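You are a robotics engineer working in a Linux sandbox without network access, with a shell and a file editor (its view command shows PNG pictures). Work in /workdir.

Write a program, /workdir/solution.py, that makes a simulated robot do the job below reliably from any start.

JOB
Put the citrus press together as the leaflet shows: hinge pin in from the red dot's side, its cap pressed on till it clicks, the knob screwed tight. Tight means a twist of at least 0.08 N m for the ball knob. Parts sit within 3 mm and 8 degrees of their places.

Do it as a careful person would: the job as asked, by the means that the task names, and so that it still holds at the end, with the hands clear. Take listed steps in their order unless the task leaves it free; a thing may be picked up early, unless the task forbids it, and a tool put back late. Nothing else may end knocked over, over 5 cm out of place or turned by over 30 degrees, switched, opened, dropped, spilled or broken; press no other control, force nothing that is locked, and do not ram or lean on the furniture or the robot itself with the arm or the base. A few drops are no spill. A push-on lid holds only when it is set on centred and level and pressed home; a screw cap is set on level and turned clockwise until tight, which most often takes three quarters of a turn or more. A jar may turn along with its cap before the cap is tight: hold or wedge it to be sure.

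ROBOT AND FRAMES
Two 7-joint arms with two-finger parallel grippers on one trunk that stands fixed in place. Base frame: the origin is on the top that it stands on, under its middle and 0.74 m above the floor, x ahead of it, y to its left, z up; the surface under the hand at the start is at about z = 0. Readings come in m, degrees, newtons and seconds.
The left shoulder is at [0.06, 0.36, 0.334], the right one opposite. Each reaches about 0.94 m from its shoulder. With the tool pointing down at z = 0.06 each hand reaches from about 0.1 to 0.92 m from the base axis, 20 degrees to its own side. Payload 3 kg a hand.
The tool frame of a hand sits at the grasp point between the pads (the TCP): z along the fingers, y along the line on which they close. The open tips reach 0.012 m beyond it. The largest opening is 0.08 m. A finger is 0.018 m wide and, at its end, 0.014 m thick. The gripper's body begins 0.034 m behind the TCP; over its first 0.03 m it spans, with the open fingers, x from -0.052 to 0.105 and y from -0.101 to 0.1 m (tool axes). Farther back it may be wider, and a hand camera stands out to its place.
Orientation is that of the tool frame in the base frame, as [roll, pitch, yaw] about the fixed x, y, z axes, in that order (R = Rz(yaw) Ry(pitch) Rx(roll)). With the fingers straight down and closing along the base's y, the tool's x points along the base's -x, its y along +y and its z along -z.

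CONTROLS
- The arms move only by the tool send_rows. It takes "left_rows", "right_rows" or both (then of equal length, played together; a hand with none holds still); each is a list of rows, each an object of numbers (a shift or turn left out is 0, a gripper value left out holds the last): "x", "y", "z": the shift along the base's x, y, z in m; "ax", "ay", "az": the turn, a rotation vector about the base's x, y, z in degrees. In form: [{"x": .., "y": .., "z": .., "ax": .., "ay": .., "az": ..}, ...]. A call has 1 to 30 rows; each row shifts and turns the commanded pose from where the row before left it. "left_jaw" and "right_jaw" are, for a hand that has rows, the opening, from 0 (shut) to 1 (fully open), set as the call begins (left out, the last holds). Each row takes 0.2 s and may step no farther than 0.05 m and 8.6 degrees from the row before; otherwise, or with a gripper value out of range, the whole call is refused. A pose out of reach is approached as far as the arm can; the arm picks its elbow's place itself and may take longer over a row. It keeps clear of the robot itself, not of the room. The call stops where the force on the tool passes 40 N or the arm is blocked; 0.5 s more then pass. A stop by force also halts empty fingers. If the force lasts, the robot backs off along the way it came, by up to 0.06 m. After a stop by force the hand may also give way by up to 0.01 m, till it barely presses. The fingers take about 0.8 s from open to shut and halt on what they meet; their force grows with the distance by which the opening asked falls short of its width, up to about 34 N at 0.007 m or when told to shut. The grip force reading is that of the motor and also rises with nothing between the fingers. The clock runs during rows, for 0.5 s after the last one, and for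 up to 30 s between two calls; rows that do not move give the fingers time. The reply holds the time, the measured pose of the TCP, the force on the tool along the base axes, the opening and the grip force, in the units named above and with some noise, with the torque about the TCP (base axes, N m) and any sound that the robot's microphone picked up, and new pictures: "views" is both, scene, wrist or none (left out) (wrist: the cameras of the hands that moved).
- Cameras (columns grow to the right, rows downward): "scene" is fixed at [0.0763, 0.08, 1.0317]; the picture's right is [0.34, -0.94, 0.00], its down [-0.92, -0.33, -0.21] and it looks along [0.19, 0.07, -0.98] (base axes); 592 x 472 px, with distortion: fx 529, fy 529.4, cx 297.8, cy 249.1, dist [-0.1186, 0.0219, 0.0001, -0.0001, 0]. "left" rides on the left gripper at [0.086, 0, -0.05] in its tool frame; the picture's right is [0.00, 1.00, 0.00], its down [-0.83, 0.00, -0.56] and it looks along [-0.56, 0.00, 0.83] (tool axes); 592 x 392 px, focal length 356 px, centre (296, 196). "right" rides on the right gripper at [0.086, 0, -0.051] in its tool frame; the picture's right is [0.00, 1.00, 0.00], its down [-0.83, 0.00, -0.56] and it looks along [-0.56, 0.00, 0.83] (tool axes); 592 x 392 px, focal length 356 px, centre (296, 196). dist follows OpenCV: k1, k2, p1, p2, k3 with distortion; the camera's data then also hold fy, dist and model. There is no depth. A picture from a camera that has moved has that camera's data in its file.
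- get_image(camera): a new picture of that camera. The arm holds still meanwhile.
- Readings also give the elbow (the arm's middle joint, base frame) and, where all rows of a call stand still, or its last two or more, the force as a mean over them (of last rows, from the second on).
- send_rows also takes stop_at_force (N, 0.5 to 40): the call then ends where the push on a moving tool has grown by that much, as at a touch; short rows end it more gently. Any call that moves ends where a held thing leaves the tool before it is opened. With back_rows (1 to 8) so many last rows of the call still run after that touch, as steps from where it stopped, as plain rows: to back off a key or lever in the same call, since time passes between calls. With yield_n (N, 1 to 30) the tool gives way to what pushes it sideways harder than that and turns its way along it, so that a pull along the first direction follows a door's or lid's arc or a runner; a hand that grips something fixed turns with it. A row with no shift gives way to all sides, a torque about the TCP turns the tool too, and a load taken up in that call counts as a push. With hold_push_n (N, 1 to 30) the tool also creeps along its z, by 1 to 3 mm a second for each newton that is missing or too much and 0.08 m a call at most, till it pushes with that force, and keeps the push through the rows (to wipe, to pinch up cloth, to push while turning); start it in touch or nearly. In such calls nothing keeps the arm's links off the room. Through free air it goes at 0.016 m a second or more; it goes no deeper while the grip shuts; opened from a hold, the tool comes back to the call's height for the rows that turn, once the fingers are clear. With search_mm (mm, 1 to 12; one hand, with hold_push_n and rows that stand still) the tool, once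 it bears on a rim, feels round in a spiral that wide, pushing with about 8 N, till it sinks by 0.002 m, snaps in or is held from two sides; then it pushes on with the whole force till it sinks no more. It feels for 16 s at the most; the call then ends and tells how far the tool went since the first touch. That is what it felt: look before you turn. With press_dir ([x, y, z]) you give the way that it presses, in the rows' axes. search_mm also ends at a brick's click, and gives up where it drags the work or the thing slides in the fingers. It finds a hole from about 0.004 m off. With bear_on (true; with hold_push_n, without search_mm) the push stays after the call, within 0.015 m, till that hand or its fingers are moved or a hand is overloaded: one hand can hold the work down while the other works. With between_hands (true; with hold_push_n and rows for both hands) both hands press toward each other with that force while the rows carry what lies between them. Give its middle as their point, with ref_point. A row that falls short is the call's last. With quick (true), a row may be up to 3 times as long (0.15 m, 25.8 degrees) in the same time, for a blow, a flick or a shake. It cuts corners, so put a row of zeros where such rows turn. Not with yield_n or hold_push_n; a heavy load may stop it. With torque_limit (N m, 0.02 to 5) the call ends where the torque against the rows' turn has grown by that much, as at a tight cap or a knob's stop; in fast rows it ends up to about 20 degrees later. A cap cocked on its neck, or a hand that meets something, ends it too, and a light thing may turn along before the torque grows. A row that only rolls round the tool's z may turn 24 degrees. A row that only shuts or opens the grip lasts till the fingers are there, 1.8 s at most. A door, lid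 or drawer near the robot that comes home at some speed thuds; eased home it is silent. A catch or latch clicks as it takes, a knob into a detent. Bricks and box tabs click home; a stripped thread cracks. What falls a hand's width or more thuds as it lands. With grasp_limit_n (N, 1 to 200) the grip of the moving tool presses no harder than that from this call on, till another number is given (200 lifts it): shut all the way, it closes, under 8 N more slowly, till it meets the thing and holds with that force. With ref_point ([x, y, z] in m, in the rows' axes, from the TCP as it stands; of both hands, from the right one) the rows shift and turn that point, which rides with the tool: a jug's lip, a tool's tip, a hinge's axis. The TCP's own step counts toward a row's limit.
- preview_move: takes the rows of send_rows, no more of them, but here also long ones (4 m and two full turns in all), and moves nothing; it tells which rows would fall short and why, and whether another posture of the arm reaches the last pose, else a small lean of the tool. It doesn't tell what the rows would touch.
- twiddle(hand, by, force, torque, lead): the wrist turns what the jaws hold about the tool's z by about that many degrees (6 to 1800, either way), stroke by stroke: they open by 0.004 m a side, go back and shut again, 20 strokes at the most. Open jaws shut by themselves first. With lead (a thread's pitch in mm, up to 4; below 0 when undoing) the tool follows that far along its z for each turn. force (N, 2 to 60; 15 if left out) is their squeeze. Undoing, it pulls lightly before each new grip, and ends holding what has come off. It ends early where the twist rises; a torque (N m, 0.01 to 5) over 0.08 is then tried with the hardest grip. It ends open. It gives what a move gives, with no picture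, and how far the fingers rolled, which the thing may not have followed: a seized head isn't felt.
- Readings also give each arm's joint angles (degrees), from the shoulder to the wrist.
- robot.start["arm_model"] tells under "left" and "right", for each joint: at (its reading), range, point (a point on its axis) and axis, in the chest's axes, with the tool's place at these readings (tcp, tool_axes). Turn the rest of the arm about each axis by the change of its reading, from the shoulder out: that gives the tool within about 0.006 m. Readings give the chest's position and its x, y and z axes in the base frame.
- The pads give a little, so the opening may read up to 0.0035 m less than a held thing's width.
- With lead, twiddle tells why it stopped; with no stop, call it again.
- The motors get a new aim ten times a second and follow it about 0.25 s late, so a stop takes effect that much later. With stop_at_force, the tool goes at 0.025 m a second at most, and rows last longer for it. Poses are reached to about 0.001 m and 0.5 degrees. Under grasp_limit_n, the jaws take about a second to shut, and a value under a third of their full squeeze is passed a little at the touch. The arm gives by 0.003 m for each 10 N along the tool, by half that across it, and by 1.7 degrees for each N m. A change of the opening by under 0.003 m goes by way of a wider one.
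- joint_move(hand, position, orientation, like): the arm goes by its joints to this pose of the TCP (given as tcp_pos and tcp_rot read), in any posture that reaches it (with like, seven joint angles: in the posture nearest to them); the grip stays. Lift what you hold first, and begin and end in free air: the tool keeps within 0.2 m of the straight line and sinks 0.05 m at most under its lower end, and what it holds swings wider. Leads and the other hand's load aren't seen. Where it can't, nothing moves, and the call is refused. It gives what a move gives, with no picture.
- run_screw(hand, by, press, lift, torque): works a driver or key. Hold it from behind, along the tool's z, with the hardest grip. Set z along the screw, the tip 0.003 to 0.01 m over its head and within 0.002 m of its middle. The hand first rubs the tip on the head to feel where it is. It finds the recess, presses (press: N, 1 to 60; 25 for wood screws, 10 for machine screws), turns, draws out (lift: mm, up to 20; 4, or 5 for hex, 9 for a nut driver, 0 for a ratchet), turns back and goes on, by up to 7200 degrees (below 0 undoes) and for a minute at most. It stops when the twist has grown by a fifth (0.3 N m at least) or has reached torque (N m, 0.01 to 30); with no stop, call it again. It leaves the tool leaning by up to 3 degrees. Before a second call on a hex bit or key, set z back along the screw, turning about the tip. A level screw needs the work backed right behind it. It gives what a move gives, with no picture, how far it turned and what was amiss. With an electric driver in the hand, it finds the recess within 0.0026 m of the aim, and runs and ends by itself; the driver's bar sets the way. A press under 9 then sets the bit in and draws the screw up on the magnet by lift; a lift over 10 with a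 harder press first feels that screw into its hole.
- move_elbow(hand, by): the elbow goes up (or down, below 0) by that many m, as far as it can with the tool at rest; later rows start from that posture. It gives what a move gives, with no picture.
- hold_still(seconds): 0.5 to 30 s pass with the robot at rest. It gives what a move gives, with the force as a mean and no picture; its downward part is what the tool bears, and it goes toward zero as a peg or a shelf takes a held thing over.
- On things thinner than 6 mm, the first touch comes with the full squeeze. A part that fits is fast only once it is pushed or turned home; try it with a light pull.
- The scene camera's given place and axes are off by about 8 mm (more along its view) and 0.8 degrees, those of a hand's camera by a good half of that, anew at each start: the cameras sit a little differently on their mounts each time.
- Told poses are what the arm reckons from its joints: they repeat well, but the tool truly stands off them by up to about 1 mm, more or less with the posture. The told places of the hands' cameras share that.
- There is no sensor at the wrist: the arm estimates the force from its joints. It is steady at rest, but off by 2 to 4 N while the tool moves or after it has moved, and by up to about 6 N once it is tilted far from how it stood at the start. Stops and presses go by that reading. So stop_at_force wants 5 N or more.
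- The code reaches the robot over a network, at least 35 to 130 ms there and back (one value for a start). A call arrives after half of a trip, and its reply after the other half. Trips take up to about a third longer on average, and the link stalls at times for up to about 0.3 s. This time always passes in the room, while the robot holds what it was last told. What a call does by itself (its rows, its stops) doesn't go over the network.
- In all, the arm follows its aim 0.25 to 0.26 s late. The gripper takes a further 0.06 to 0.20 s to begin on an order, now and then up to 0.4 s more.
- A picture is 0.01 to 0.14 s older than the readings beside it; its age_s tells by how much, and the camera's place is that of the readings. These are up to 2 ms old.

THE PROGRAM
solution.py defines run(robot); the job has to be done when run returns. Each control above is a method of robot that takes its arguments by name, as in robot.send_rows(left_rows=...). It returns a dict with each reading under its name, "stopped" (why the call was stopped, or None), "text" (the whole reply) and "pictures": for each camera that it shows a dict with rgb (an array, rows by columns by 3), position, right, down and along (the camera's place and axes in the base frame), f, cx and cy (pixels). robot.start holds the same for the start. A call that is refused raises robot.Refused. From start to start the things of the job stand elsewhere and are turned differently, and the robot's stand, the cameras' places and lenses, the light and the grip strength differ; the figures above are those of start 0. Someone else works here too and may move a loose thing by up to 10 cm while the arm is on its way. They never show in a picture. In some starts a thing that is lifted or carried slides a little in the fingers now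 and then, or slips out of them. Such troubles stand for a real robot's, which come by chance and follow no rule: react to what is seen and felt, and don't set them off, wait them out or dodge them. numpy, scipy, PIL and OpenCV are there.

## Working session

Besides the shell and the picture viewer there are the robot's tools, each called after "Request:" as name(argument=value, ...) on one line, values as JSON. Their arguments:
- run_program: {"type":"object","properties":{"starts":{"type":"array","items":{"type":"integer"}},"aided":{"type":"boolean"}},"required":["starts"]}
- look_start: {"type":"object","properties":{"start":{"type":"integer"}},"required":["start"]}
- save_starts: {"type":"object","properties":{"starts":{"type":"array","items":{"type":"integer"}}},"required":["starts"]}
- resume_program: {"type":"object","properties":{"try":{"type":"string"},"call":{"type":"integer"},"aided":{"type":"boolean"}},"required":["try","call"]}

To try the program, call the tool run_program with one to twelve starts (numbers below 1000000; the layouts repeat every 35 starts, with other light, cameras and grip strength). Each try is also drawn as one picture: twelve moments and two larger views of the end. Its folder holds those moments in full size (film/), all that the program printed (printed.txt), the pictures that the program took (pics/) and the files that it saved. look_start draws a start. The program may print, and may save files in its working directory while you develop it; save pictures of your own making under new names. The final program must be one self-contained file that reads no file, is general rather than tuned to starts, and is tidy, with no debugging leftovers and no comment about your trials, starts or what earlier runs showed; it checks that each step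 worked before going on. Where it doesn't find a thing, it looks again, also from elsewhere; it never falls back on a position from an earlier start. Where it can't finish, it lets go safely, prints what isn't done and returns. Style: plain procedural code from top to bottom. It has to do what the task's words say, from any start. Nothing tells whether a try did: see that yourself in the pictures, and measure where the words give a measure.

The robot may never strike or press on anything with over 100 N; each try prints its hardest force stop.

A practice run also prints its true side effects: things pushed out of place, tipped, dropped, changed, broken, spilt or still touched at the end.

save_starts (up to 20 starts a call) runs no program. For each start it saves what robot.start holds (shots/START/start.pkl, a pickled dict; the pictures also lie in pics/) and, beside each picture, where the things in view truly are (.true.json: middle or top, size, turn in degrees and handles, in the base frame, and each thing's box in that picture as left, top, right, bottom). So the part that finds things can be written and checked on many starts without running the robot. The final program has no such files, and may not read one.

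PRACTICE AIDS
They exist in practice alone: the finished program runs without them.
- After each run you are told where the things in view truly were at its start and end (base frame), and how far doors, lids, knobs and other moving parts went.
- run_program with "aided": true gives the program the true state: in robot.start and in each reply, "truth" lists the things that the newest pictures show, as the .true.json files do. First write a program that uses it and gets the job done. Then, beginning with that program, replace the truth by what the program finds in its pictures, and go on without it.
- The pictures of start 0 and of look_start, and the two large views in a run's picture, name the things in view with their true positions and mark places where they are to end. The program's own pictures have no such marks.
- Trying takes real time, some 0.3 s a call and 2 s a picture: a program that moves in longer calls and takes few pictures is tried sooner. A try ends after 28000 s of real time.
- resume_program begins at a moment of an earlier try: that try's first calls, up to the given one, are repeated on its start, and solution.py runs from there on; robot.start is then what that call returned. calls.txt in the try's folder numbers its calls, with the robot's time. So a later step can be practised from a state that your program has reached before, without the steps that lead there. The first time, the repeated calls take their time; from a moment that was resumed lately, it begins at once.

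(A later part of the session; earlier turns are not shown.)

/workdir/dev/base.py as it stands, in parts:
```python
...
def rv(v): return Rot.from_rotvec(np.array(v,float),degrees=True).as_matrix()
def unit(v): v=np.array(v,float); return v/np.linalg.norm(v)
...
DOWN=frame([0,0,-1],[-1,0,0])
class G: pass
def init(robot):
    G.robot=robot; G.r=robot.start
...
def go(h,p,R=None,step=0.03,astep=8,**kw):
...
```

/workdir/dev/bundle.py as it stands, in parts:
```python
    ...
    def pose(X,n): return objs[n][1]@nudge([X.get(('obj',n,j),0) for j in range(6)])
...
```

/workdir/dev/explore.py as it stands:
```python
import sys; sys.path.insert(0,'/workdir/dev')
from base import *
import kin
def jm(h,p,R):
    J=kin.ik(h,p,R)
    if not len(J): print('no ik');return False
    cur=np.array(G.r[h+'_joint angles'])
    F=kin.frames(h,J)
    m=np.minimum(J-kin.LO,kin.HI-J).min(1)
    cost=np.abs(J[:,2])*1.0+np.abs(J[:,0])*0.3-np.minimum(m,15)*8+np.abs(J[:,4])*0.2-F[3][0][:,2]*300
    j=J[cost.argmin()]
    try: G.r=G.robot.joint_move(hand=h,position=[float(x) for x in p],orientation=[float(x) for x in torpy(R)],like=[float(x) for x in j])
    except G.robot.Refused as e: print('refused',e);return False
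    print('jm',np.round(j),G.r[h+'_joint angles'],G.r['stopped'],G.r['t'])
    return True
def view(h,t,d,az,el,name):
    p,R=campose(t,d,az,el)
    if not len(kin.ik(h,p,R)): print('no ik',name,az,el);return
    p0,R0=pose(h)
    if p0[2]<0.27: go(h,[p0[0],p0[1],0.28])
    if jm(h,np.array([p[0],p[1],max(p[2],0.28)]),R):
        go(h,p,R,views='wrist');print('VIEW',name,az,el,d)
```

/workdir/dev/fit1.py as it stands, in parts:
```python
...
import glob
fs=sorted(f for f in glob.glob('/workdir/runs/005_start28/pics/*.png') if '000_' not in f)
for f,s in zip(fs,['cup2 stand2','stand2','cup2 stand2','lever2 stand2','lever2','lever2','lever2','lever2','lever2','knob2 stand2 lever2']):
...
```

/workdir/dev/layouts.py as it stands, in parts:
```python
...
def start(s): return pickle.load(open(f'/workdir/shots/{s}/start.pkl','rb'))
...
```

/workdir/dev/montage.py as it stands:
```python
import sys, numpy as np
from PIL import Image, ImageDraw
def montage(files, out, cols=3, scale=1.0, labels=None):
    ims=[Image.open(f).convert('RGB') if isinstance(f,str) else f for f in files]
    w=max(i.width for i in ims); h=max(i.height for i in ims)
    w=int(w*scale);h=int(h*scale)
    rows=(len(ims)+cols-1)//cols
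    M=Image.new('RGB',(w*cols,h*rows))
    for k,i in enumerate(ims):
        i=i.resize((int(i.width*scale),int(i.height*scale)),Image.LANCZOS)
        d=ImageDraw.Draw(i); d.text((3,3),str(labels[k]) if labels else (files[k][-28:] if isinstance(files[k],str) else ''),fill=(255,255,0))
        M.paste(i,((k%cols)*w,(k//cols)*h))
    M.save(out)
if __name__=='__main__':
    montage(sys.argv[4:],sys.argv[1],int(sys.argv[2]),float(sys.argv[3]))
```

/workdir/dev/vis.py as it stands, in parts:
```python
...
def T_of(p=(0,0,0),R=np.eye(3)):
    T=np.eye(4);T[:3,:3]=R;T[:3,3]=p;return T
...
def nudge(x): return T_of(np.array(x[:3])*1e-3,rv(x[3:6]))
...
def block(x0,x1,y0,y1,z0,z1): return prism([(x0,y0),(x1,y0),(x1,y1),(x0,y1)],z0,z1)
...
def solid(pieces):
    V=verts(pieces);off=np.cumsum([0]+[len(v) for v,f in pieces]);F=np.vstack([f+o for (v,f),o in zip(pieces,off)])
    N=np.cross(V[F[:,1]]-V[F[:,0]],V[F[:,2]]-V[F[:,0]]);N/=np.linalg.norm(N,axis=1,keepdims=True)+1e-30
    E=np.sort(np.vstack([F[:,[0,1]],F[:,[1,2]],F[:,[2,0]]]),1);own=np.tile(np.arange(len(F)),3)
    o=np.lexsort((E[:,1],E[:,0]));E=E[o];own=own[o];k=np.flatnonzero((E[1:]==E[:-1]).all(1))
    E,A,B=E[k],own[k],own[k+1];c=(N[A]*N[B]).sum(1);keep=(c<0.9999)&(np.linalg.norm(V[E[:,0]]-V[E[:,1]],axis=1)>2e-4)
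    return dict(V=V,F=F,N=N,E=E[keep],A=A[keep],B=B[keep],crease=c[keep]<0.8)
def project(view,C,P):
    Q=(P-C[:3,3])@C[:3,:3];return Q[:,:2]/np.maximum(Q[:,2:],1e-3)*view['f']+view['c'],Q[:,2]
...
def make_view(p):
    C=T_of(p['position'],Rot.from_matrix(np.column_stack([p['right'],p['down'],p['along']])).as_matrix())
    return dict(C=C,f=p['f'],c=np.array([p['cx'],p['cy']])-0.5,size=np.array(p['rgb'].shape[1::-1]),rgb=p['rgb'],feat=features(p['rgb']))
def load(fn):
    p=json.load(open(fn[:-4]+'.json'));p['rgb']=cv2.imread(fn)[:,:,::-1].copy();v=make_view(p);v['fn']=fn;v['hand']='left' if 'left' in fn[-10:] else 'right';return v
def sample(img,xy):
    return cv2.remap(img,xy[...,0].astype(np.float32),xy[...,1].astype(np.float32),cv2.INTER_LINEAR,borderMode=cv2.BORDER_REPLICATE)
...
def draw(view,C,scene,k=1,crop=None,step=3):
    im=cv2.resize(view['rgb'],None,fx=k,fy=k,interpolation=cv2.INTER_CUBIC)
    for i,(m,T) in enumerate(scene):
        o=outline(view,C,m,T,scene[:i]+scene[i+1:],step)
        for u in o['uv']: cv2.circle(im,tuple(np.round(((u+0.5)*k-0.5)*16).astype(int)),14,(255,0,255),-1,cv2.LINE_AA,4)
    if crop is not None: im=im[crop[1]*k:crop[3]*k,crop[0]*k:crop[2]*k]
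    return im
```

View /workdir/dev/m1.png

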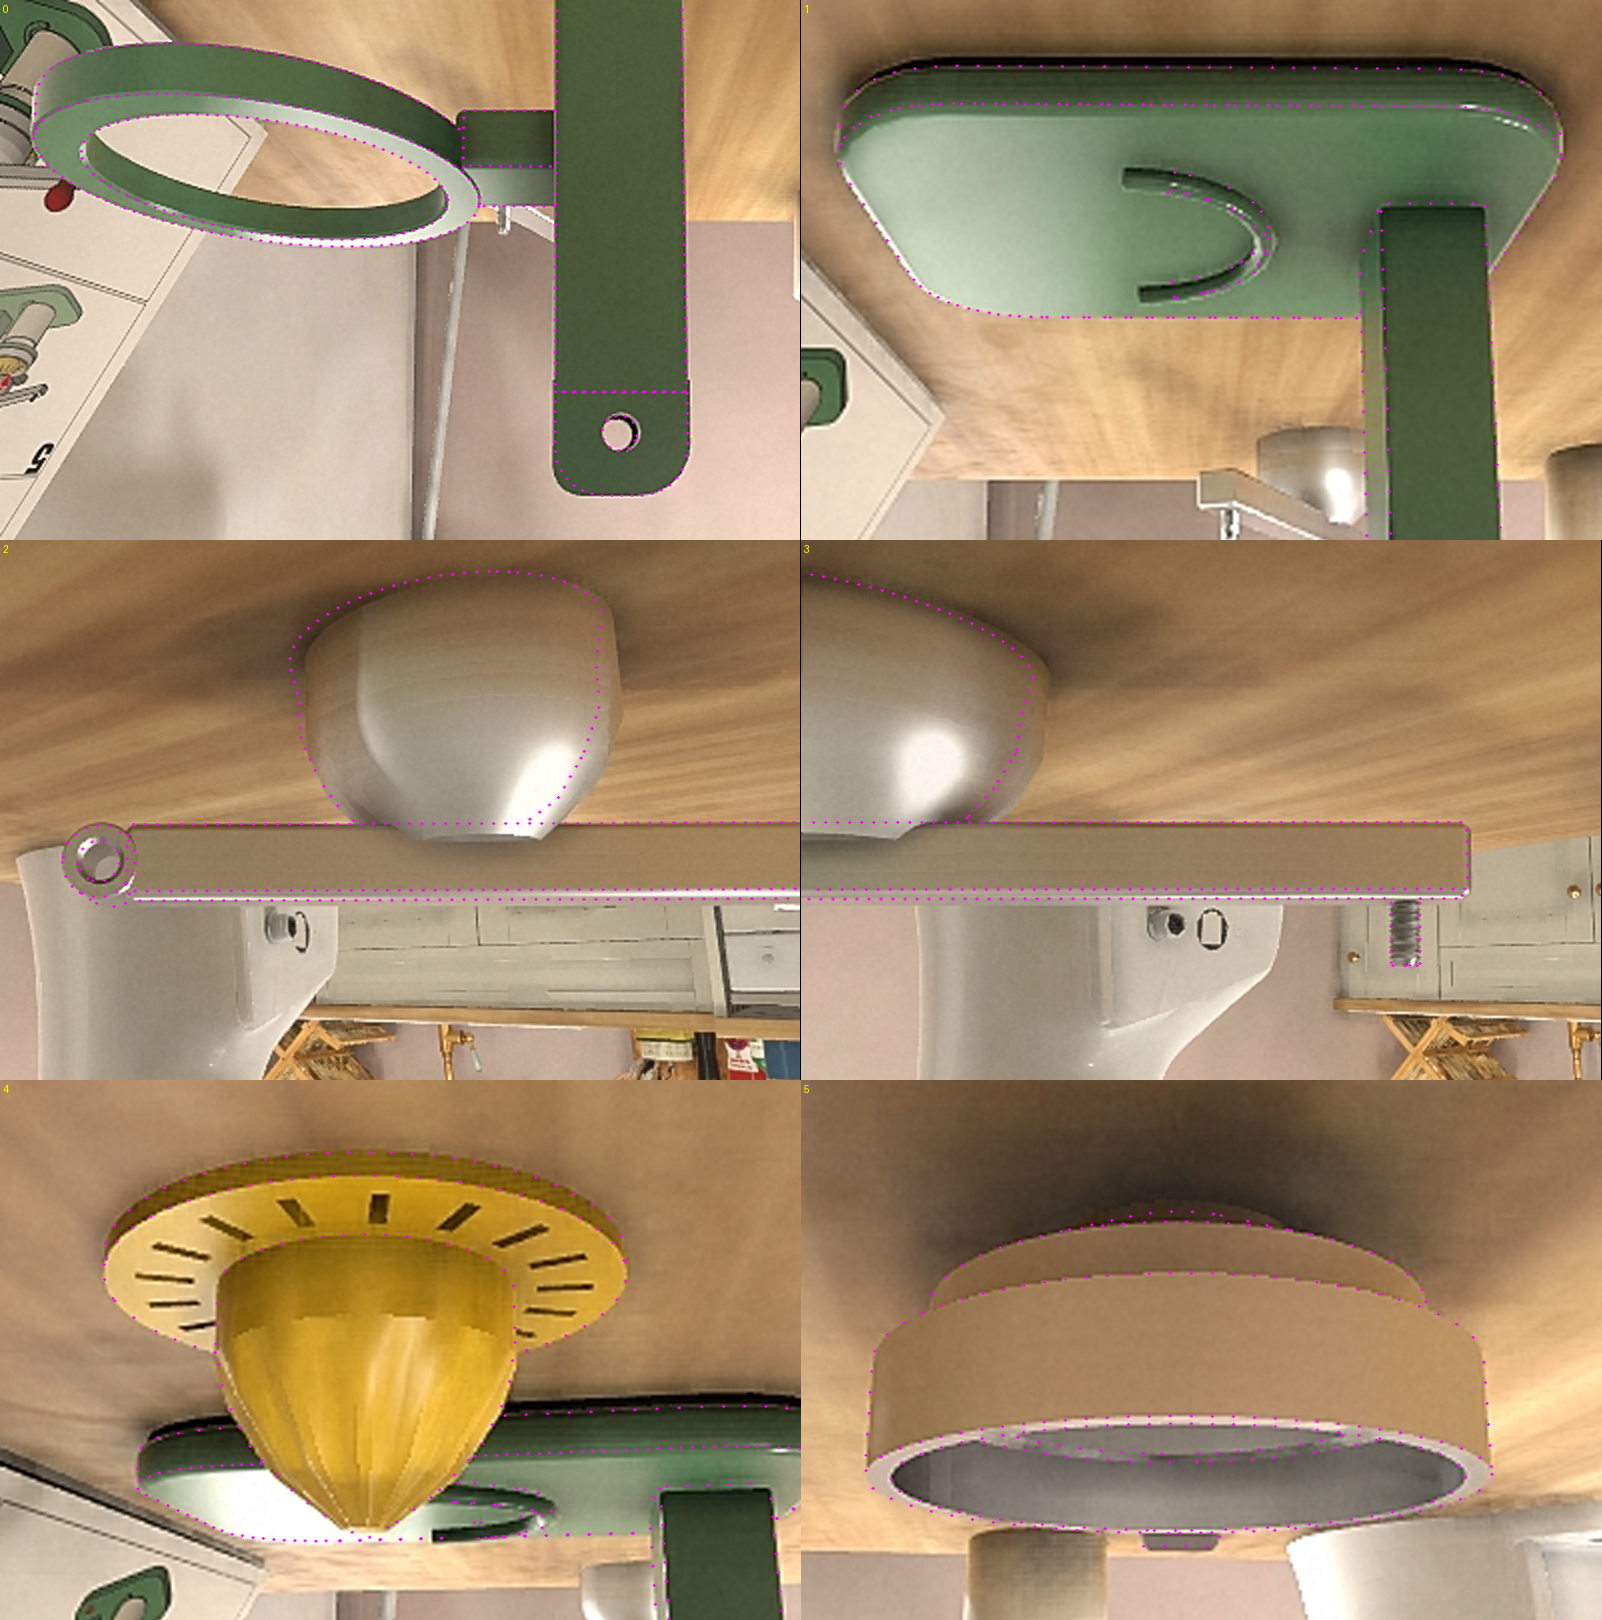

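```bash
cd /workdir && cat > solution.py <<'E'
import sys; sys.path.insert(0,'/workdir/dev')
from explore import *
def rd(tag,h='right'):
    r=G.r;print(tag,r['t'],r[h+'_tcp_pos'],r[h+'_tcp_rot'],r[h+'_ft_force'],r[h+'_ft_torque'],r[h+'_finger_gap'],r['stopped'])
def run(robot):
    init(robot)
    R=rv([0,0,90])@DOWN
    go('right',[0.369,0.06,0.3],R,right_jaw=0)
    go('right',[0.369,0.082,0.147],R)
    for i in range(3):
        G.r=robot.hold_still(seconds=0.6);rd('still')
    for i in range(14):
        G.r=robot.send_rows(right_rows=[{'y':0.001},{},{},{}]);rd('push')
        if abs(G.r['right_ft_force'][1])>25: break
    robot.get_image(camera='right')
    for i in range(4):
        G.r=robot.send_rows(right_rows=[{'y':-0.003},{},{},{}]);rd('back')
    G.r=robot.send_rows(right_rows=[{'y':-0.02},{},{},{}]);rd('back')
    for d in (0.0003,0.0003,0.0003,-0.0003,-0.0003,-0.0003,-0.0003):
        G.r=robot.send_rows(right_rows=[{'x':d,'z':d}]);rd('small')
    go('right',[0.369,0.06,0.3],R,right_jaw=0.5,views='wrist')
E
```

```text
(no output)
```

Request:
run_program(starts=[0], aided=true)

```text
start 0: the program ran to its end; ended at 44 s after 33 calls; force stops 0; side effects: none; picture: runs/006_start0/film.png
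truly, at the start (base frame, m): green press stand middle [0.421, 0.112, 0.08], turned 90.0 degrees; juice cup middle [0.227, 0.379, 0.031], turned 143.0 degrees; juice funnel middle [0.22, 0.114, 0.016], turned 100.0 degrees; reamer cone middle [0.428, -0.009, 0.018], turned -164.0 degrees; press lever middle [0.375, 0.338, 0.031], turned 25.0 degrees; hinge pin middle [0.295, -0.073, 0.02], turned -64.0 degrees; pin cap middle [0.282, -0.023, 0.02], turned 82.0 degrees; ball knob middle [0.185, -0.04, 0.015], turned -127.0 degrees; citrus press leaflet middle [0.623, 0.084, 0.133], turned -89.0 degrees; pin rest middle [0.29, -0.056, 0.01], turned -75.0 degrees; hexagon drive nut middle [0.41, -0.25, 0.007], turned -80.0 degrees
truly, at the end (base frame, m): green press stand middle [0.421, 0.113, 0.08], turned 89.0 degrees; juice cup middle [0.227, 0.379, 0.031], turned 143.0 degrees; juice funnel middle [0.22, 0.114, 0.016], turned 100.0 degrees; reamer cone middle [0.428, -0.009, 0.018], turned -164.0 degrees; press lever middle [0.375, 0.338, 0.031], turned 25.0 degrees; hinge pin middle [0.295, -0.073, 0.02], turned -64.0 degrees; pin cap middle [0.282, -0.023, 0.02], turned 82.0 degrees; ball knob middle [0.185, -0.04, 0.015], turned -127.0 degrees; pin rest middle [0.29, -0.056, 0.01], turned -75.0 degrees; citrus press leaflet middle [0.623, 0.084, 0.133], turned -89.0 degrees; hexagon drive nut middle [0.41, -0.25, 0.007], turned -80.0 degrees
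0.5] [0.21, -0.03, -0.01] 0.0 None
push 14.2 [0.3684, 0.0863, 0.1471] [179.8, -0.2, -90.0] [0.6, -3.0, 0.5] [0.27, -0.05, 0.03] 0.0 None
push 15.7 [0.369, 0.0873, 0.1472] [179.8, -0.1, -90.0] [0.3, -5.4, 1.6] [0.32, -0.11, 0.03] 0.0 None
push 17.1 [0.3689, 0.0874, 0.1472] [179.8, -0.1, -90.1] [0.8, -7.2, 1.7] [0.34, -0.1, -0.01] 0.0 None
push 18.5 [0.369, 0.0881, 0.1475] [179.8, 0.0, -90.2] [0.0, -8.9, 3.2] [0.34, -0.06, 0.06] 0.0 None
push 19.9 [0.3692, 0.0893, 0.1479] [179.8, 0.0, -90.3] [0.3, -9.8, 3.8] [0.41, -0.07, 0.08] 0.0 None
push 21.4 [0.3691, 0.0898, 0.1481] [179.8, 0.0, -90.3] [-0.1, -9.3, 3.7] [0.37, -0.08, 0.07] 0.0 None
push 22.8 [0.3688, 0.0905, 0.1475] [179.8, -0.1, -90.3] [-0.1, -8.7, 2.7] [0.29, -0.08, 0.06] 0.0 None
push 24.2 [0.3693, 0.0916, 0.1462] [179.8, -0.2, -90.3] [-0.7, -7.6, 1.8] [0.19, -0.02, 0.09] 0.0 None
push 25.7 [0.3688, 0.0932, 0.1463] [179.7, -0.3, -90.2] [-0.6, -7.8, 1.2] [0.14, 0.01, 0.13] 0.0 None
push 27.1 [0.3688, 0.0932, 0.1463] [179.7, -0.3, -90.2] [-0.8, -7.6, 1.0] [0.13, -0.01, 0.15] 0.0 None
push 28.5 [0.3691, 0.0945, 0.1458] [179.8, -0.3, -90.2] [-0.2, -7.3, 1.0] [0.07, 0.02, 0.12] 0.0 None
back 30.1 [0.3687, 0.0918, 0.146] [179.8, -0.2, -90.3] [-0.2, -6.1, 0.9] [0.04, 0.1, 0.08] 0.0 None
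back 31.5 [0.3685, 0.0896, 0.1456] [179.7, -0.2, -90.3] [0.5, -4.4, -1.4] [-0.05, 0.08, 0.05] 0.0 None
back 33.0 [0.3687, 0.0873, 0.1463] [179.8, -0.1, -90.1] [-0.2, 0.1, 0.0] [-0.13, 0.08, 0.1] 0.0 None
back 34.4 [0.3688, 0.0847, 0.1468] [179.8, -0.1, -90.1] [-0.2, -1.4, -0.5] [0.04, 0.05, 0.08] 0.0 None
back 35.8 [0.3688, 0.0643, 0.1468] [179.8, -0.1, -90.1] [0.9, 0.2, -0.2] [-0.01, 0.15, 0.03] 0.0 None
small 36.6 [0.3688, 0.0643, 0.1468] [179.8, -0.1, -90.1] [0.8, 0.2, -0.1] [-0.01, 0.14, 0.04] 0.0 None
small 37.5 [0.3688, 0.0643, 0.1468] [179.8, -0.1, -90.1] [0.9, -0.1, -0.2] [0.02, 0.13, 0.04] 0.0 None
small 38.3 [0.37, 0.065, 0.148] [179.8, -0.1, -90.1] [0.7, 0.0, -0.4] [-0.06, 0.09, 0.02] 0.0 None
small 39.1 [0.37, 0.0649, 0.1479] [179.8, -0.1, -90.1] [0.8, 0.3, -0.1] [-0.07, 0.09, 0.02] 0.0 None
small 40.0 [0.3686, 0.0644, 0.1466] [179.8, -0.1, -90.1] [0.4, -0.1, -0.2] [-0.04, 0.07, 0.12] 0.0 None
small 40.8 [0.3687, 0.0645, 0.1467] [179.8, -0.1, -90.1] [0.5, -0.2, -0.4] [-0.03, 0.05, 0.09] 0.0 None
small 41.6 [0.3687, 0.0645, 0.1467] [179.8, -0.1, -90.1] [0.5, -0.1, -0.1] [-0.03, 0.07, 0.11] 0.0 None
right at [0.3683 0.0593 0.3001] err [-0.7 -0.7  0.1] 0.2 [40.0, -2.7, 13.5, 126.6, 0.9, 56.0, -36.9] [1.0, 0.8, 0.8]
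```

```bash
cd /workdir && cat $(ls -d runs/* | tail -1)/printed.txt | cut -c1-200 | head -20
```

```text
right at [0.3687 0.0596 0.3007] err [-0.3 -0.4  0.7] 0.4 [42.2, -2.7, 11.4, 126.5, 0.3, 56.0, -36.8] [0.6, -1.8, -0.5]
right at [0.3684 0.0834 0.1471] err [-0.6  1.4  0.1] 0.3 [43.2, 15.3, 11.8, 129.2, -5.2, 36.2, -31.3] [-0.1, -3.6, 0.3]
still 6.1 [0.3684, 0.083, 0.1472] [179.8, -0.2, -90.0] [-0.4, -3.1, 0.1] [0.26, -0.14, -0.02] 0.0 None
still 7.3 [0.3684, 0.083, 0.1472] [179.8, -0.2, -90.0] [-0.3, -3.1, 0.2] [0.25, -0.13, 0.0] 0.0 None
still 8.5 [0.3684, 0.083, 0.1472] [179.8, -0.2, -90.0] [-0.3, -3.1, 0.2] [0.25, -0.12, 0.0] 0.0 None
push 9.9 [0.3684, 0.083, 0.1472] [179.8, -0.2, -90.0] [-0.3, -3.1, 0.0] [0.26, -0.13, 0.02] 0.0 None
push 11.4 [0.3691, 0.0846, 0.1472] [179.8, -0.2, -90.0] [-0.1, -3.2, 0.2] [0.23, -0.12, -0.01] 0.0 None
push 12.8 [0.3685, 0.0855, 0.1472] [179.8, -0.2, -90.0] [0.8, -3.0, 0.5] [0.21, -0.03, -0.01] 0.0 None
push 14.2 [0.3684, 0.0863, 0.1471] [179.8, -0.2, -90.0] [0.6, -3.0, 0.5] [0.27, -0.05, 0.03] 0.0 None
push 15.7 [0.369, 0.0873, 0.1472] [179.8, -0.1, -90.0] [0.3, -5.4, 1.6] [0.32, -0.11, 0.03] 0.0 None
push 17.1 [0.3689, 0.0874, 0.1472] [179.8, -0.1, -90.1] [0.8, -7.2, 1.7] [0.34, -0.1, -0.01] 0.0 None
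push 18.5 [0.369, 0.0881, 0.1475] [179.8, 0.0, -90.2] [0.0, -8.9, 3.2] [0.34, -0.06, 0.06] 0.0 None
push 19.9 [0.3692, 0.0893, 0.1479] [179.8, 0.0, -90.3] [0.3, -9.8, 3.8] [0.41, -0.07, 0.08] 0.0 None
push 21.4 [0.3691, 0.0898, 0.1481] [179.8, 0.0, -90.3] [-0.1, -9.3, 3.7] [0.37, -0.08, 0.07] 0.0 None
push 22.8 [0.3688, 0.0905, 0.1475] [179.8, -0.1, -90.3] [-0.1, -8.7, 2.7] [0.29, -0.08, 0.06] 0.0 None
push 24.2 [0.3693, 0.0916, 0.1462] [179.8, -0.2, -90.3] [-0.7, -7.6, 1.8] [0.19, -0.02, 0.09] 0.0 None
push 25.7 [0.3688, 0.0932, 0.1463] [179.7, -0.3, -90.2] [-0.6, -7.8, 1.2] [0.14, 0.01, 0.13] 0.0 None
push 27.1 [0.3688, 0.0932, 0.1463] [179.7, -0.3, -90.2] [-0.8, -7.6, 1.0] [0.13, -0.01, 0.15] 0.0 None
push 28.5 [0.3691, 0.0945, 0.1458] [179.8, -0.3, -90.2] [-0.2, -7.3, 1.0] [0.07, 0.02, 0.12] 0.0 None
back 30.1 [0.3687, 0.0918, 0.146] [179.8, -0.2, -90.3] [-0.2, -6.1, 0.9] [0.04, 0.1, 0.08] 0.0 None
```

```bash
cd /workdir/dev && cat > t_reach.py <<'E'
from base import *; import kin
for z in (0.015,0.05,0.11,0.15,0.175,0.22,0.3):
  for tilt in (0,15,30,45):
    row=[]
    for r in (0.13,0.16,0.19,0.21,0.23,0.25,0.28,0.31):
        best=(-1,None)
        for yaw in range(0,360,30):
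            R=rv([0,tilt,0])@rv([0,0,yaw])@DOWN
            J=kin.ik('left',np.array([0.06+r,0.36,z]),R)
            if len(J):
                m=np.minimum(J-kin.LO,kin.HI-J).min(1);k=m.argmax()
                if m[k]>best[0]: best=(m[k],J[k])
        row.append('%3d'%best[0])
        if r==0.19: ex=best[1]
    print('z',z,'tilt',tilt,' '.join(row),None if ex is None else np.round(ex))
E
python3 t_reach.py
```

```text
z 0.015 tilt 0   4   8  12  15  18  21  21  17 [  13.   19.   -0.  161.  151.    0. -138.]
z 0.015 tilt 15  13  17  13  11   8  12  16  21 [  16.   30.  -23.  150. -150.  -20. -186.]
z 0.015 tilt 30   5   7  11  15  18  21  25  30 [104.  73. -67. 162.  82.  84. -22.]
z 0.015 tilt 45  12  16  21  24  27  30  35  39 [ 92.  71. -64. 153.  67.  89. -50.]
z 0.05 tilt 0   2   6  11  14  17  19  16  13 [  -6.   11.   17.  163.  153.   -7. -142.]
z 0.05 tilt 15  11  11   8   6   6  10  15  20 [  23.   24.  -29.  152. -155.  -24. -150.]
z 0.05 tilt 30   1   4   9  12  16  19  24  28 [-109.   77.   74.  164.  -78.   91.   22.]
z 0.05 tilt 45  10  14  19  22  25  28  33  38 [-98.  76.  71. 155. -65.  97.  22.]
z 0.11 tilt 0   0   4   9  11   9   8   7   9 [  98.   10. -109.  164. -153.  -21. -186.]
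z 0.11 tilt 15   3   1  -1   1   5   8  13  18 None
z 0.11 tilt 30  -1   3   8  11  14  18  23  28 [114.  86. -86. 166.  69. 104. -54.]
z 0.11 tilt 45   8  12  17  20  23  26  32  37 [103.  79. -82. 157.  57. 104. -54.]
z 0.15 tilt 0   0   4   3   3   3   2   3   9 [ 129.   15. -138.  164. -159.  -29. -178.]
z 0.15 tilt 15  -1  -1  -1   2   5   8  13  18 None
z 0.15 tilt 30  -1   3   8  11  15  18  23  28 [114.  90. -94. 165.  61. 109. -26.]
z 0.15 tilt 45   7  12  17  20  23  26  31  36 [104.  81. -90. 157.  51. 109. -26.]
z 0.175 tilt 0  -1  -1  -1  -1  -1  -1   4   9 None
z 0.175 tilt 15  -1  -1  -1   2   6   9  14  19 None
z 0.175 tilt 30  -1   4   9  12  15  18  23  28 [ 114.   89. -100.  165.   56.  110.  -26.]
z 0.175 tilt 45   7  12  17  20  23  27  32  37 [105.  80. -94. 157.  46. 110. -26.]
z 0.22 tilt 0  -1  -1  -1  -1  -1   2   6  11 None
z 0.22 tilt 15  -1  -1   2   5   8  11  16  21 [ 123.   94. -116.  172.   53.  107.  -22.]
z 0.22 tilt 30   2   6  11  14  17  20  25  29 [ 113.   87. -109.  163.   46.  111.  -26.]
z 0.22 tilt 45   9  13  18  21  25  28  33  38 [ 106.   79. -102.  155.   38.  113.  -26.]
z 0.3 tilt 0  -1  -1   1   4   6   9  13  17 [ 131.   95. -141.  172.   40.  101.  -14.]
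z 0.3 tilt 15   2   6  10  12  15  18  22  26 [ 121.   87. -133.  164.   36.  108.  -50.]
z 0.3 tilt 30   9  13  17  19  23  25  30  34 [ 113.   81. -124.  157.   31.  114.  -54.]
z 0.3 tilt 45  14  18  23  26  29  32  37  42 [-107.   75.  115.  151.  -25.  118. -154.]
```

```bash
cd /workdir/dev && cat > t_hand.py <<'E'
from bundle import *
import glob
fs=sorted(f for f in glob.glob('/workdir/runs/005_start28/pics/*.png') if '000_' not in f)[-2:]
DOWN=np.diag([-1.,1,-1]);ims=[]
for f,R,ax,pl in zip(fs,(DOWN,rv([0,0,-90])@DOWN),(0,1),(0,0)):
    v=load(f);C=v['C']@nudge([0.1,-3,-2.2,.4,.08,.24]);T=T_of([0.4,0.25,0.3],R)
    # resample the picture on the tool's mid plane, 4 px per mm
    a,z=np.meshgrid(np.arange(-120,120,.25),np.arange(-170,30,.25));P=np.zeros((a.size,3));P[:,ax]=a.ravel();P[:,2]=z.ravel()
    if ax==0: P[:,1]=np.where((abs(a.ravel())<36)&(z.ravel()>-100),np.where(z.ravel()>-33,-45,-80),0)
    uv,_=project(v,C,ap(T,P*1e-3));im=sample(v['rgb'],uv.reshape(a.shape+(2,))).copy()
    for k in range(-120,121,20):
        cv2.line(im,((k+120)*4,0),((k+120)*4,800),(0,120,255),1);cv2.putText(im,str(k),((k+120)*4+2,12),0,.45,(255,0,0))
    for k in range(-160,30,20):
        cv2.line(im,(0,(k+170)*4),(960,(k+170)*4),(0,120,255),1);cv2.putText(im,str(k),(2,(k+170)*4-2),0,.45,(255,0,0))
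    ims.append(Image.fromarray(im))
montage(ims,'m1.png',2,1,['',''])
E
python3 t_hand.py
```

```text
(no output)
```

View /workdir/dev/m1.png

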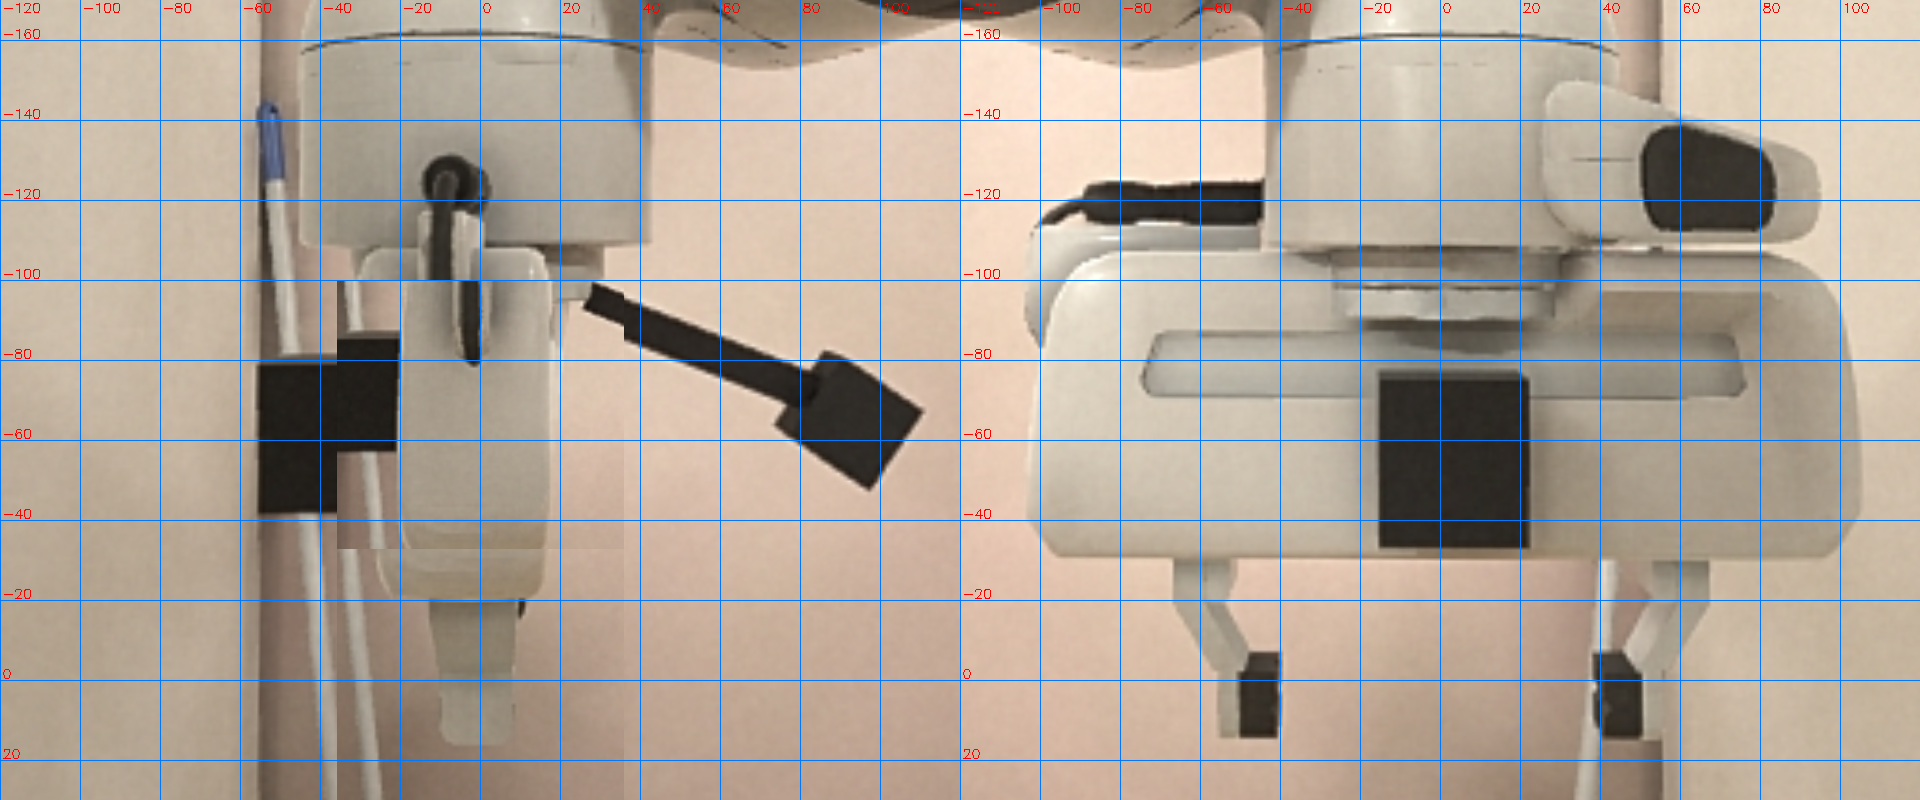

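```bash
cd /workdir/dev && cat > t_fing.py <<'E'
from bundle import *
from layouts import *
CT=T_of([0.086,0,-0.0505],np.column_stack([[0,1,0],[-0.827,0,-0.562],[-0.562,0,0.827]]))
for s in (0,1,2,3,4,5):
  d=start(s)
  for h in('left','right'):
    T=T_of(d[h+'_tcp_pos'],Rot.from_euler('xyz',d[h+'_tcp_rot'],degrees=True).as_matrix());C=np.linalg.inv(T)@make_view(d['pictures'][h])['C'];print(s,h,np.round(C[:3,3]*1e3,1),np.round(C[:3,2],4),d['pictures'][h]['f'])
ims=[]
for f,c in(('/workdir/runs/004_start0/pics/069_right.png',[.5,.58,-.46,-.19,.16,.02]),('/workdir/runs/005_start28/pics/037_right.png',[0.1,-3,-2.2,.4,.08,.24])):
    v=load(f);m=solid([block(-8.8,8.8,40,49.5,-5.5,12),block(-8.8,8.8,-49.5,-40,-5.5,12)])
    im=draw(v,CT@nudge(c),[(m,np.eye(4))],6,step=4)
    ims+=[Image.fromarray(im[290*6:,60*6:190*6]),Image.fromarray(im[290*6:,410*6:540*6])]
montage(ims,'m1.png',2,.8,range(4))
E
python3 t_fing.py
```

```text
0 left [ 84.9  -0.2 -50.5] [-0.5628  0.      0.8266] 356.1
0 right [ 85.6  -0.5 -50.2] [-0.5617  0.0009  0.8273] 356.1
1 left [ 87.7  -0.3 -50.4] [-5.619e-01  8.000e-04  8.272e-01] 356.1
1 right [ 87.   -0.1 -50.2] [-5.623e-01  5.000e-04  8.269e-01] 356.1
2 left [ 85.5   1.  -50.8] [-5.622e-01  5.000e-04  8.270e-01] 356.1
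2 right [ 85.4   0.1 -50. ] [-5.631e-01 -8.000e-04  8.264e-01] 356.1
3 left [ 86.2  -1.1 -50.3] [-5.620e-01  6.000e-04  8.272e-01] 356.1
3 right [ 86.6  -0.1 -50.1] [-5.620e-01 -1.000e-04  8.271e-01] 356.1
4 left [ 86.   -1.4 -50.4] [-5.630e-01 -2.000e-04  8.265e-01] 356.1
4 right [ 86.7  -0.2 -50.1] [-5.627e-01  2.000e-04  8.267e-01] 356.1
5 left [ 87.2   1.  -50.5] [-0.5614 -0.0014  0.8275] 356.1
5 right [ 86.1   0.7 -50. ] [-0.5616 -0.0012  0.8274] 356.1
```

View /workdir/dev/m1.png

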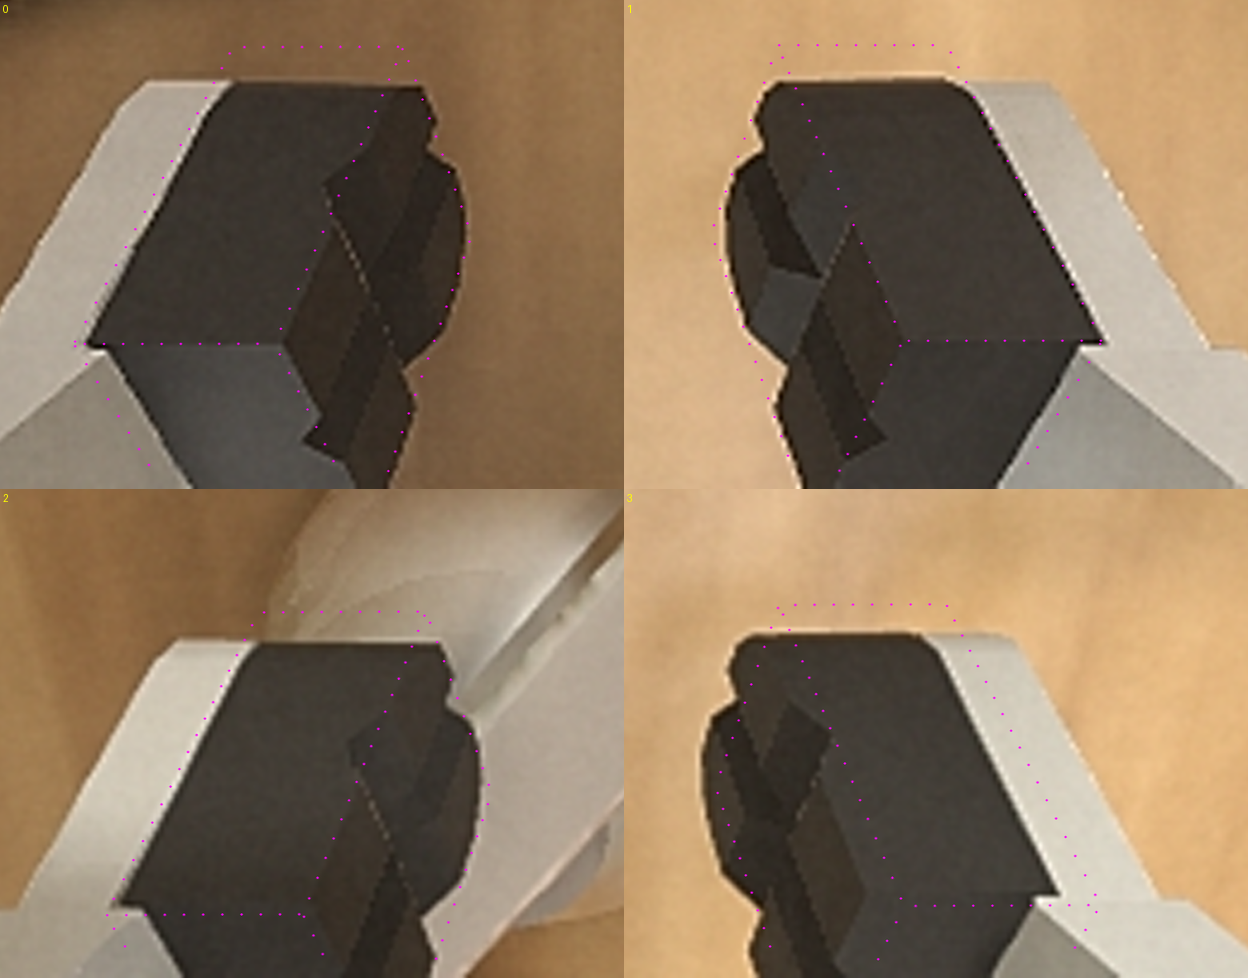

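```bash
cd /workdir && cat > solution.py <<'E'
import sys; sys.path.insert(0,'/workdir/dev')
from explore import *
import vis
def rows(h,L,**kw):
    G.r=G.robot.send_rows(**{h+'_rows':[dict(zip('xyz',[float(a)*1e-3 for a in d])) for d in L]},**kw)
def run(robot):
    init(robot);h='left';rng=np.random.default_rng(0);out=[]
    go('right',[0.35,-0.3,0.4])
    for P,R in(([0.40,0.15,0.25],rv([0,0,70])@DOWN),([0.38,0.45,0.22],rv([0,0,-100])@DOWN)):
        P=np.array(P);jm(h,P,R)
        e=lambda:(pose(h)[0]-P)*1e3
        out.append('jm %s'%np.round(e(),1))
        for name in('fast','slow','crawl','dither','wait'):
            E=[];A=[]
            for k in range(6):
                d=unit(rng.normal(size=3)) if k<3 else np.array([0,0,1.])
                if name=='fast': L=[d*10,[0,0,0],[0,0,0],-d*10]
                if name=='slow': L=[d*6,[0,0,0]]+[-d]*6
                if name=='crawl': L=[d*4,[0,0,0]]+[-d*.25]*16
                if name=='dither':
                    pts=[d*6]+[np.array([np.cos(t*2.1),np.sin(t*2.1),np.cos(t*2.7)])*3*(1-t/14) for t in range(14)]+[np.zeros(3)];L=np.diff(np.vstack([np.zeros(3)]+pts),axis=0)
                if name=='wait': L=[d*10,[0,0,0],[0,0,0],-d*10]+[[0,0,0]]*15
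                rows(h,L);E.append(e());A.append(Rot.from_matrix(R.T@pose(h)[1]).magnitude()*57.3)
            out.append('%s %s ang %.2f'%(name,' '.join('(%.1f %.1f %.1f)'%tuple(x) for x in E),np.mean(A)))
        off=np.zeros(3);E=[]
        for k in range(8):
            c=-0.7*e();rows(h,[np.array([0,0,6.])+c,[0,0,0]]+[[0,0,-1]]*6);E.append(e())
        out.append('iter '+' '.join('(%.1f %.1f %.1f)'%tuple(x) for x in E));E=[]
        r=robot.get_image(camera=h);C=np.linalg.inv(vis.T_of(*pose(h)))@vis.make_view(r['pictures'][h])['C'];out.append(str((np.round(C[:3,3]*1e3,1),np.round(C[:3,2],4),list(r.keys())[:4])))
    for o in out: print(o)
E
```

```text
(no output)
```

Request:
run_program(starts=[0])

```text
start 0: the program ran to its end; ended at 242 s after 81 calls; force stops 0; side effects: none; picture: runs/007_start0/film.png
truly, at the start (base frame, m): green press stand middle [0.421, 0.112, 0.08], turned 90.0 degrees; juice cup middle [0.227, 0.379, 0.031], turned 143.0 degrees; juice funnel middle [0.22, 0.114, 0.016], turned 100.0 degrees; reamer cone middle [0.428, -0.009, 0.018], turned -164.0 degrees; press lever middle [0.375, 0.338, 0.031], turned 25.0 degrees; hinge pin middle [0.295, -0.073, 0.02], turned -64.0 degrees; pin cap middle [0.282, -0.023, 0.02], turned 82.0 degrees; ball knob middle [0.185, -0.04, 0.015], turned -127.0 degrees; citrus press leaflet middle [0.623, 0.084, 0.133], turned -89.0 degrees; pin rest middle [0.29, -0.056, 0.01], turned -75.0 degrees; hexagon drive nut middle [0.41, -0.25, 0.007], turned -80.0 degrees
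truly, at the end (base frame, m): green press stand middle [0.421, 0.112, 0.08], turned 90.0 degrees; juice cup middle [0.227, 0.379, 0.031], turned 143.0 degrees; juice funnel middle [0.22, 0.114, 0.016], turned 100.0 degrees; reamer cone middle [0.428, -0.009, 0.018], turned -164.0 degrees; press lever middle [0.375, 0.338, 0.031], turned 25.0 degrees; hinge pin middle [0.295, -0.073, 0.02], turned -64.0 degrees; pin cap middle [0.282, -0.023, 0.02], turned 82.0 degrees; ball knob middle [0.185, -0.04, 0.015], turned -127.0 degrees; burr ring middle [0.335, -0.33, 0.014], turned -55.0 degrees; guide bush middle [0.32, -0.25, 0.009], turned -90.0 degrees; hexagon drive nut middle [0.41, -0.25, 0.007], turned -80.0 degrees; brass band middle [0.43, -0.335, 0.004], turned -90.0 degrees; mill foot middle [0.34, -0.43, 0.015], turned -90.0 degrees; salt mill leaflet middle [0.624, -0.46, 0.133], turned -90.0 degrees; mill head middle [0.335, -0.535, 0.019], turned -90.0 degrees
right at [ 0.3494 -0.3     0.3995] err [-0.6  0.  -0.5] 0.1 [24.6, -50.0, -9.8, 150.7, -7.6, 78.9, 19.7] [0.6, -1.3, -0.9]
jm [ 33. -19.  -1. 152.  -0.  47. 102.] [30.7, -18.9, 1.1, 152.1, 0.3, 46.9, 101.6] None 6.6
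jm [ -13.  -29.   -3.  165.   -2.   43. -114.] [-11.5, -28.6, -4.7, 165.4, -3.3, 43.0, -113.3] None 127.5
jm [ 0.1 -0.1 -0.2]
fast (0.0 -0.4 0.4) (0.1 -0.1 0.1) (0.1 -0.2 0.2) (0.1 -0.1 0.3) (0.0 0.0 0.2) (0.1 -0.1 -0.2) ang 0.16
slow (0.0 -0.5 0.7) (0.1 -0.2 0.2) (0.5 0.0 -0.2) (0.4 0.1 0.1) (0.3 0.1 0.3) (0.3 0.2 -0.1) ang 0.14
crawl (0.8 1.1 -0.4) (1.0 0.0 -0.4) (0.3 0.7 -0.4) (0.4 0.9 0.7) (0.4 1.0 1.5) (0.3 0.7 2.5) ang 0.14
dither (0.7 0.4 2.2) (0.7 0.8 2.1) (0.1 0.7 2.1) (0.7 0.8 2.4) (0.3 1.1 2.1) (0.3 1.6 3.0) ang 0.14
wait (0.3 1.6 2.5) (0.6 1.4 2.9) (0.7 2.4 2.6) (0.3 1.4 2.6) (0.3 1.4 2.7) (0.3 1.4 2.7) ang 0.14
iter (0.2 0.1 0.9) (0.3 0.2 0.3) (0.1 0.3 0.4) (0.2 -0.3 0.1) (0.3 0.0 -0.7) (-0.1 -0.1 0.2) (-0.3 0.0 0.5) (-0.2 0.0 -0.1)
(array([ 85.6,  -1.5, -50.3]), array([-5.630e-01, -3.000e-04,  8.265e-01]), ['stopped', 'text', 'taken', 'pictures'])
jm [0.3 0.  0.3]
fast (-0.6 0.0 0.4) (0.2 0.1 0.3) (-0.1 -0.6 -0.5) (-0.2 -0.4 0.0) (-0.1 -0.3 0.0) (-0.3 -0.4 0.0) ang 0.16
slow (-0.6 -0.7 -0.5) (-0.4 -0.2 -0.7) (-0.6 -0.3 -0.4) (-0.5 -0.6 -0.2) (-0.6 -0.4 0.1) (-0.6 -0.4 0.2) ang 0.14
crawl (-1.0 0.7 0.0) (-0.4 -0.9 0.0) (-1.6 -0.5 -0.2) (-1.6 -0.4 -0.4) (-0.8 -0.4 0.9) (-1.6 -0.8 1.7) ang 0.14
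dither (-1.5 -0.6 1.4) (-1.1 -0.1 1.7) (-1.2 -0.5 2.0) (-1.1 -0.6 1.6) (-0.9 -0.1 2.2) (-1.0 0.3 2.0) ang 0.14
wait (-2.0 0.1 2.4) (-0.9 -0.3 2.0) (-0.6 -0.6 2.3) (-1.2 -0.2 1.9) (-1.3 -0.1 2.2) (-1.3 -0.1 2.1) ang 0.14
iter (-0.4 0.2 0.6) (0.0 0.3 0.4) (0.1 -0.4 0.1) (-0.1 0.2 -0.3) (-0.2 0.2 0.2) (0.3 0.5 0.0) (-0.4 -0.9 0.0) (0.1 0.4 -0.2)
(array([ 86.3,   1.5, -50.3]), array([-5.617e-01, -4.000e-04,  8.273e-01]), ['stopped', 'text', 'taken', 'pictures'])
```

```bash
cd /workdir && cat $(ls -d runs/* | tail -1)/printed.txt | cut -c1-200 | head -6
```

```text
right at [ 0.3494 -0.3     0.3995] err [-0.6  0.  -0.5] 0.1 [24.6, -50.0, -9.8, 150.7, -7.6, 78.9, 19.7] [0.6, -1.3, -0.9]
jm [ 33. -19.  -1. 152.  -0.  47. 102.] [30.7, -18.9, 1.1, 152.1, 0.3, 46.9, 101.6] None 6.6
jm [ -13.  -29.   -3.  165.   -2.   43. -114.] [-11.5, -28.6, -4.7, 165.4, -3.3, 43.0, -113.3] None 127.5
jm [ 0.1 -0.1 -0.2]
fast (0.0 -0.4 0.4) (0.1 -0.1 0.1) (0.1 -0.2 0.2) (0.1 -0.1 0.3) (0.0 0.0 0.2) (0.1 -0.1 -0.2) ang 0.16
slow (0.0 -0.5 0.7) (0.1 -0.2 0.2) (0.5 0.0 -0.2) (0.4 0.1 0.1) (0.3 0.1 0.3) (0.3 0.2 -0.1) ang 0.14
```

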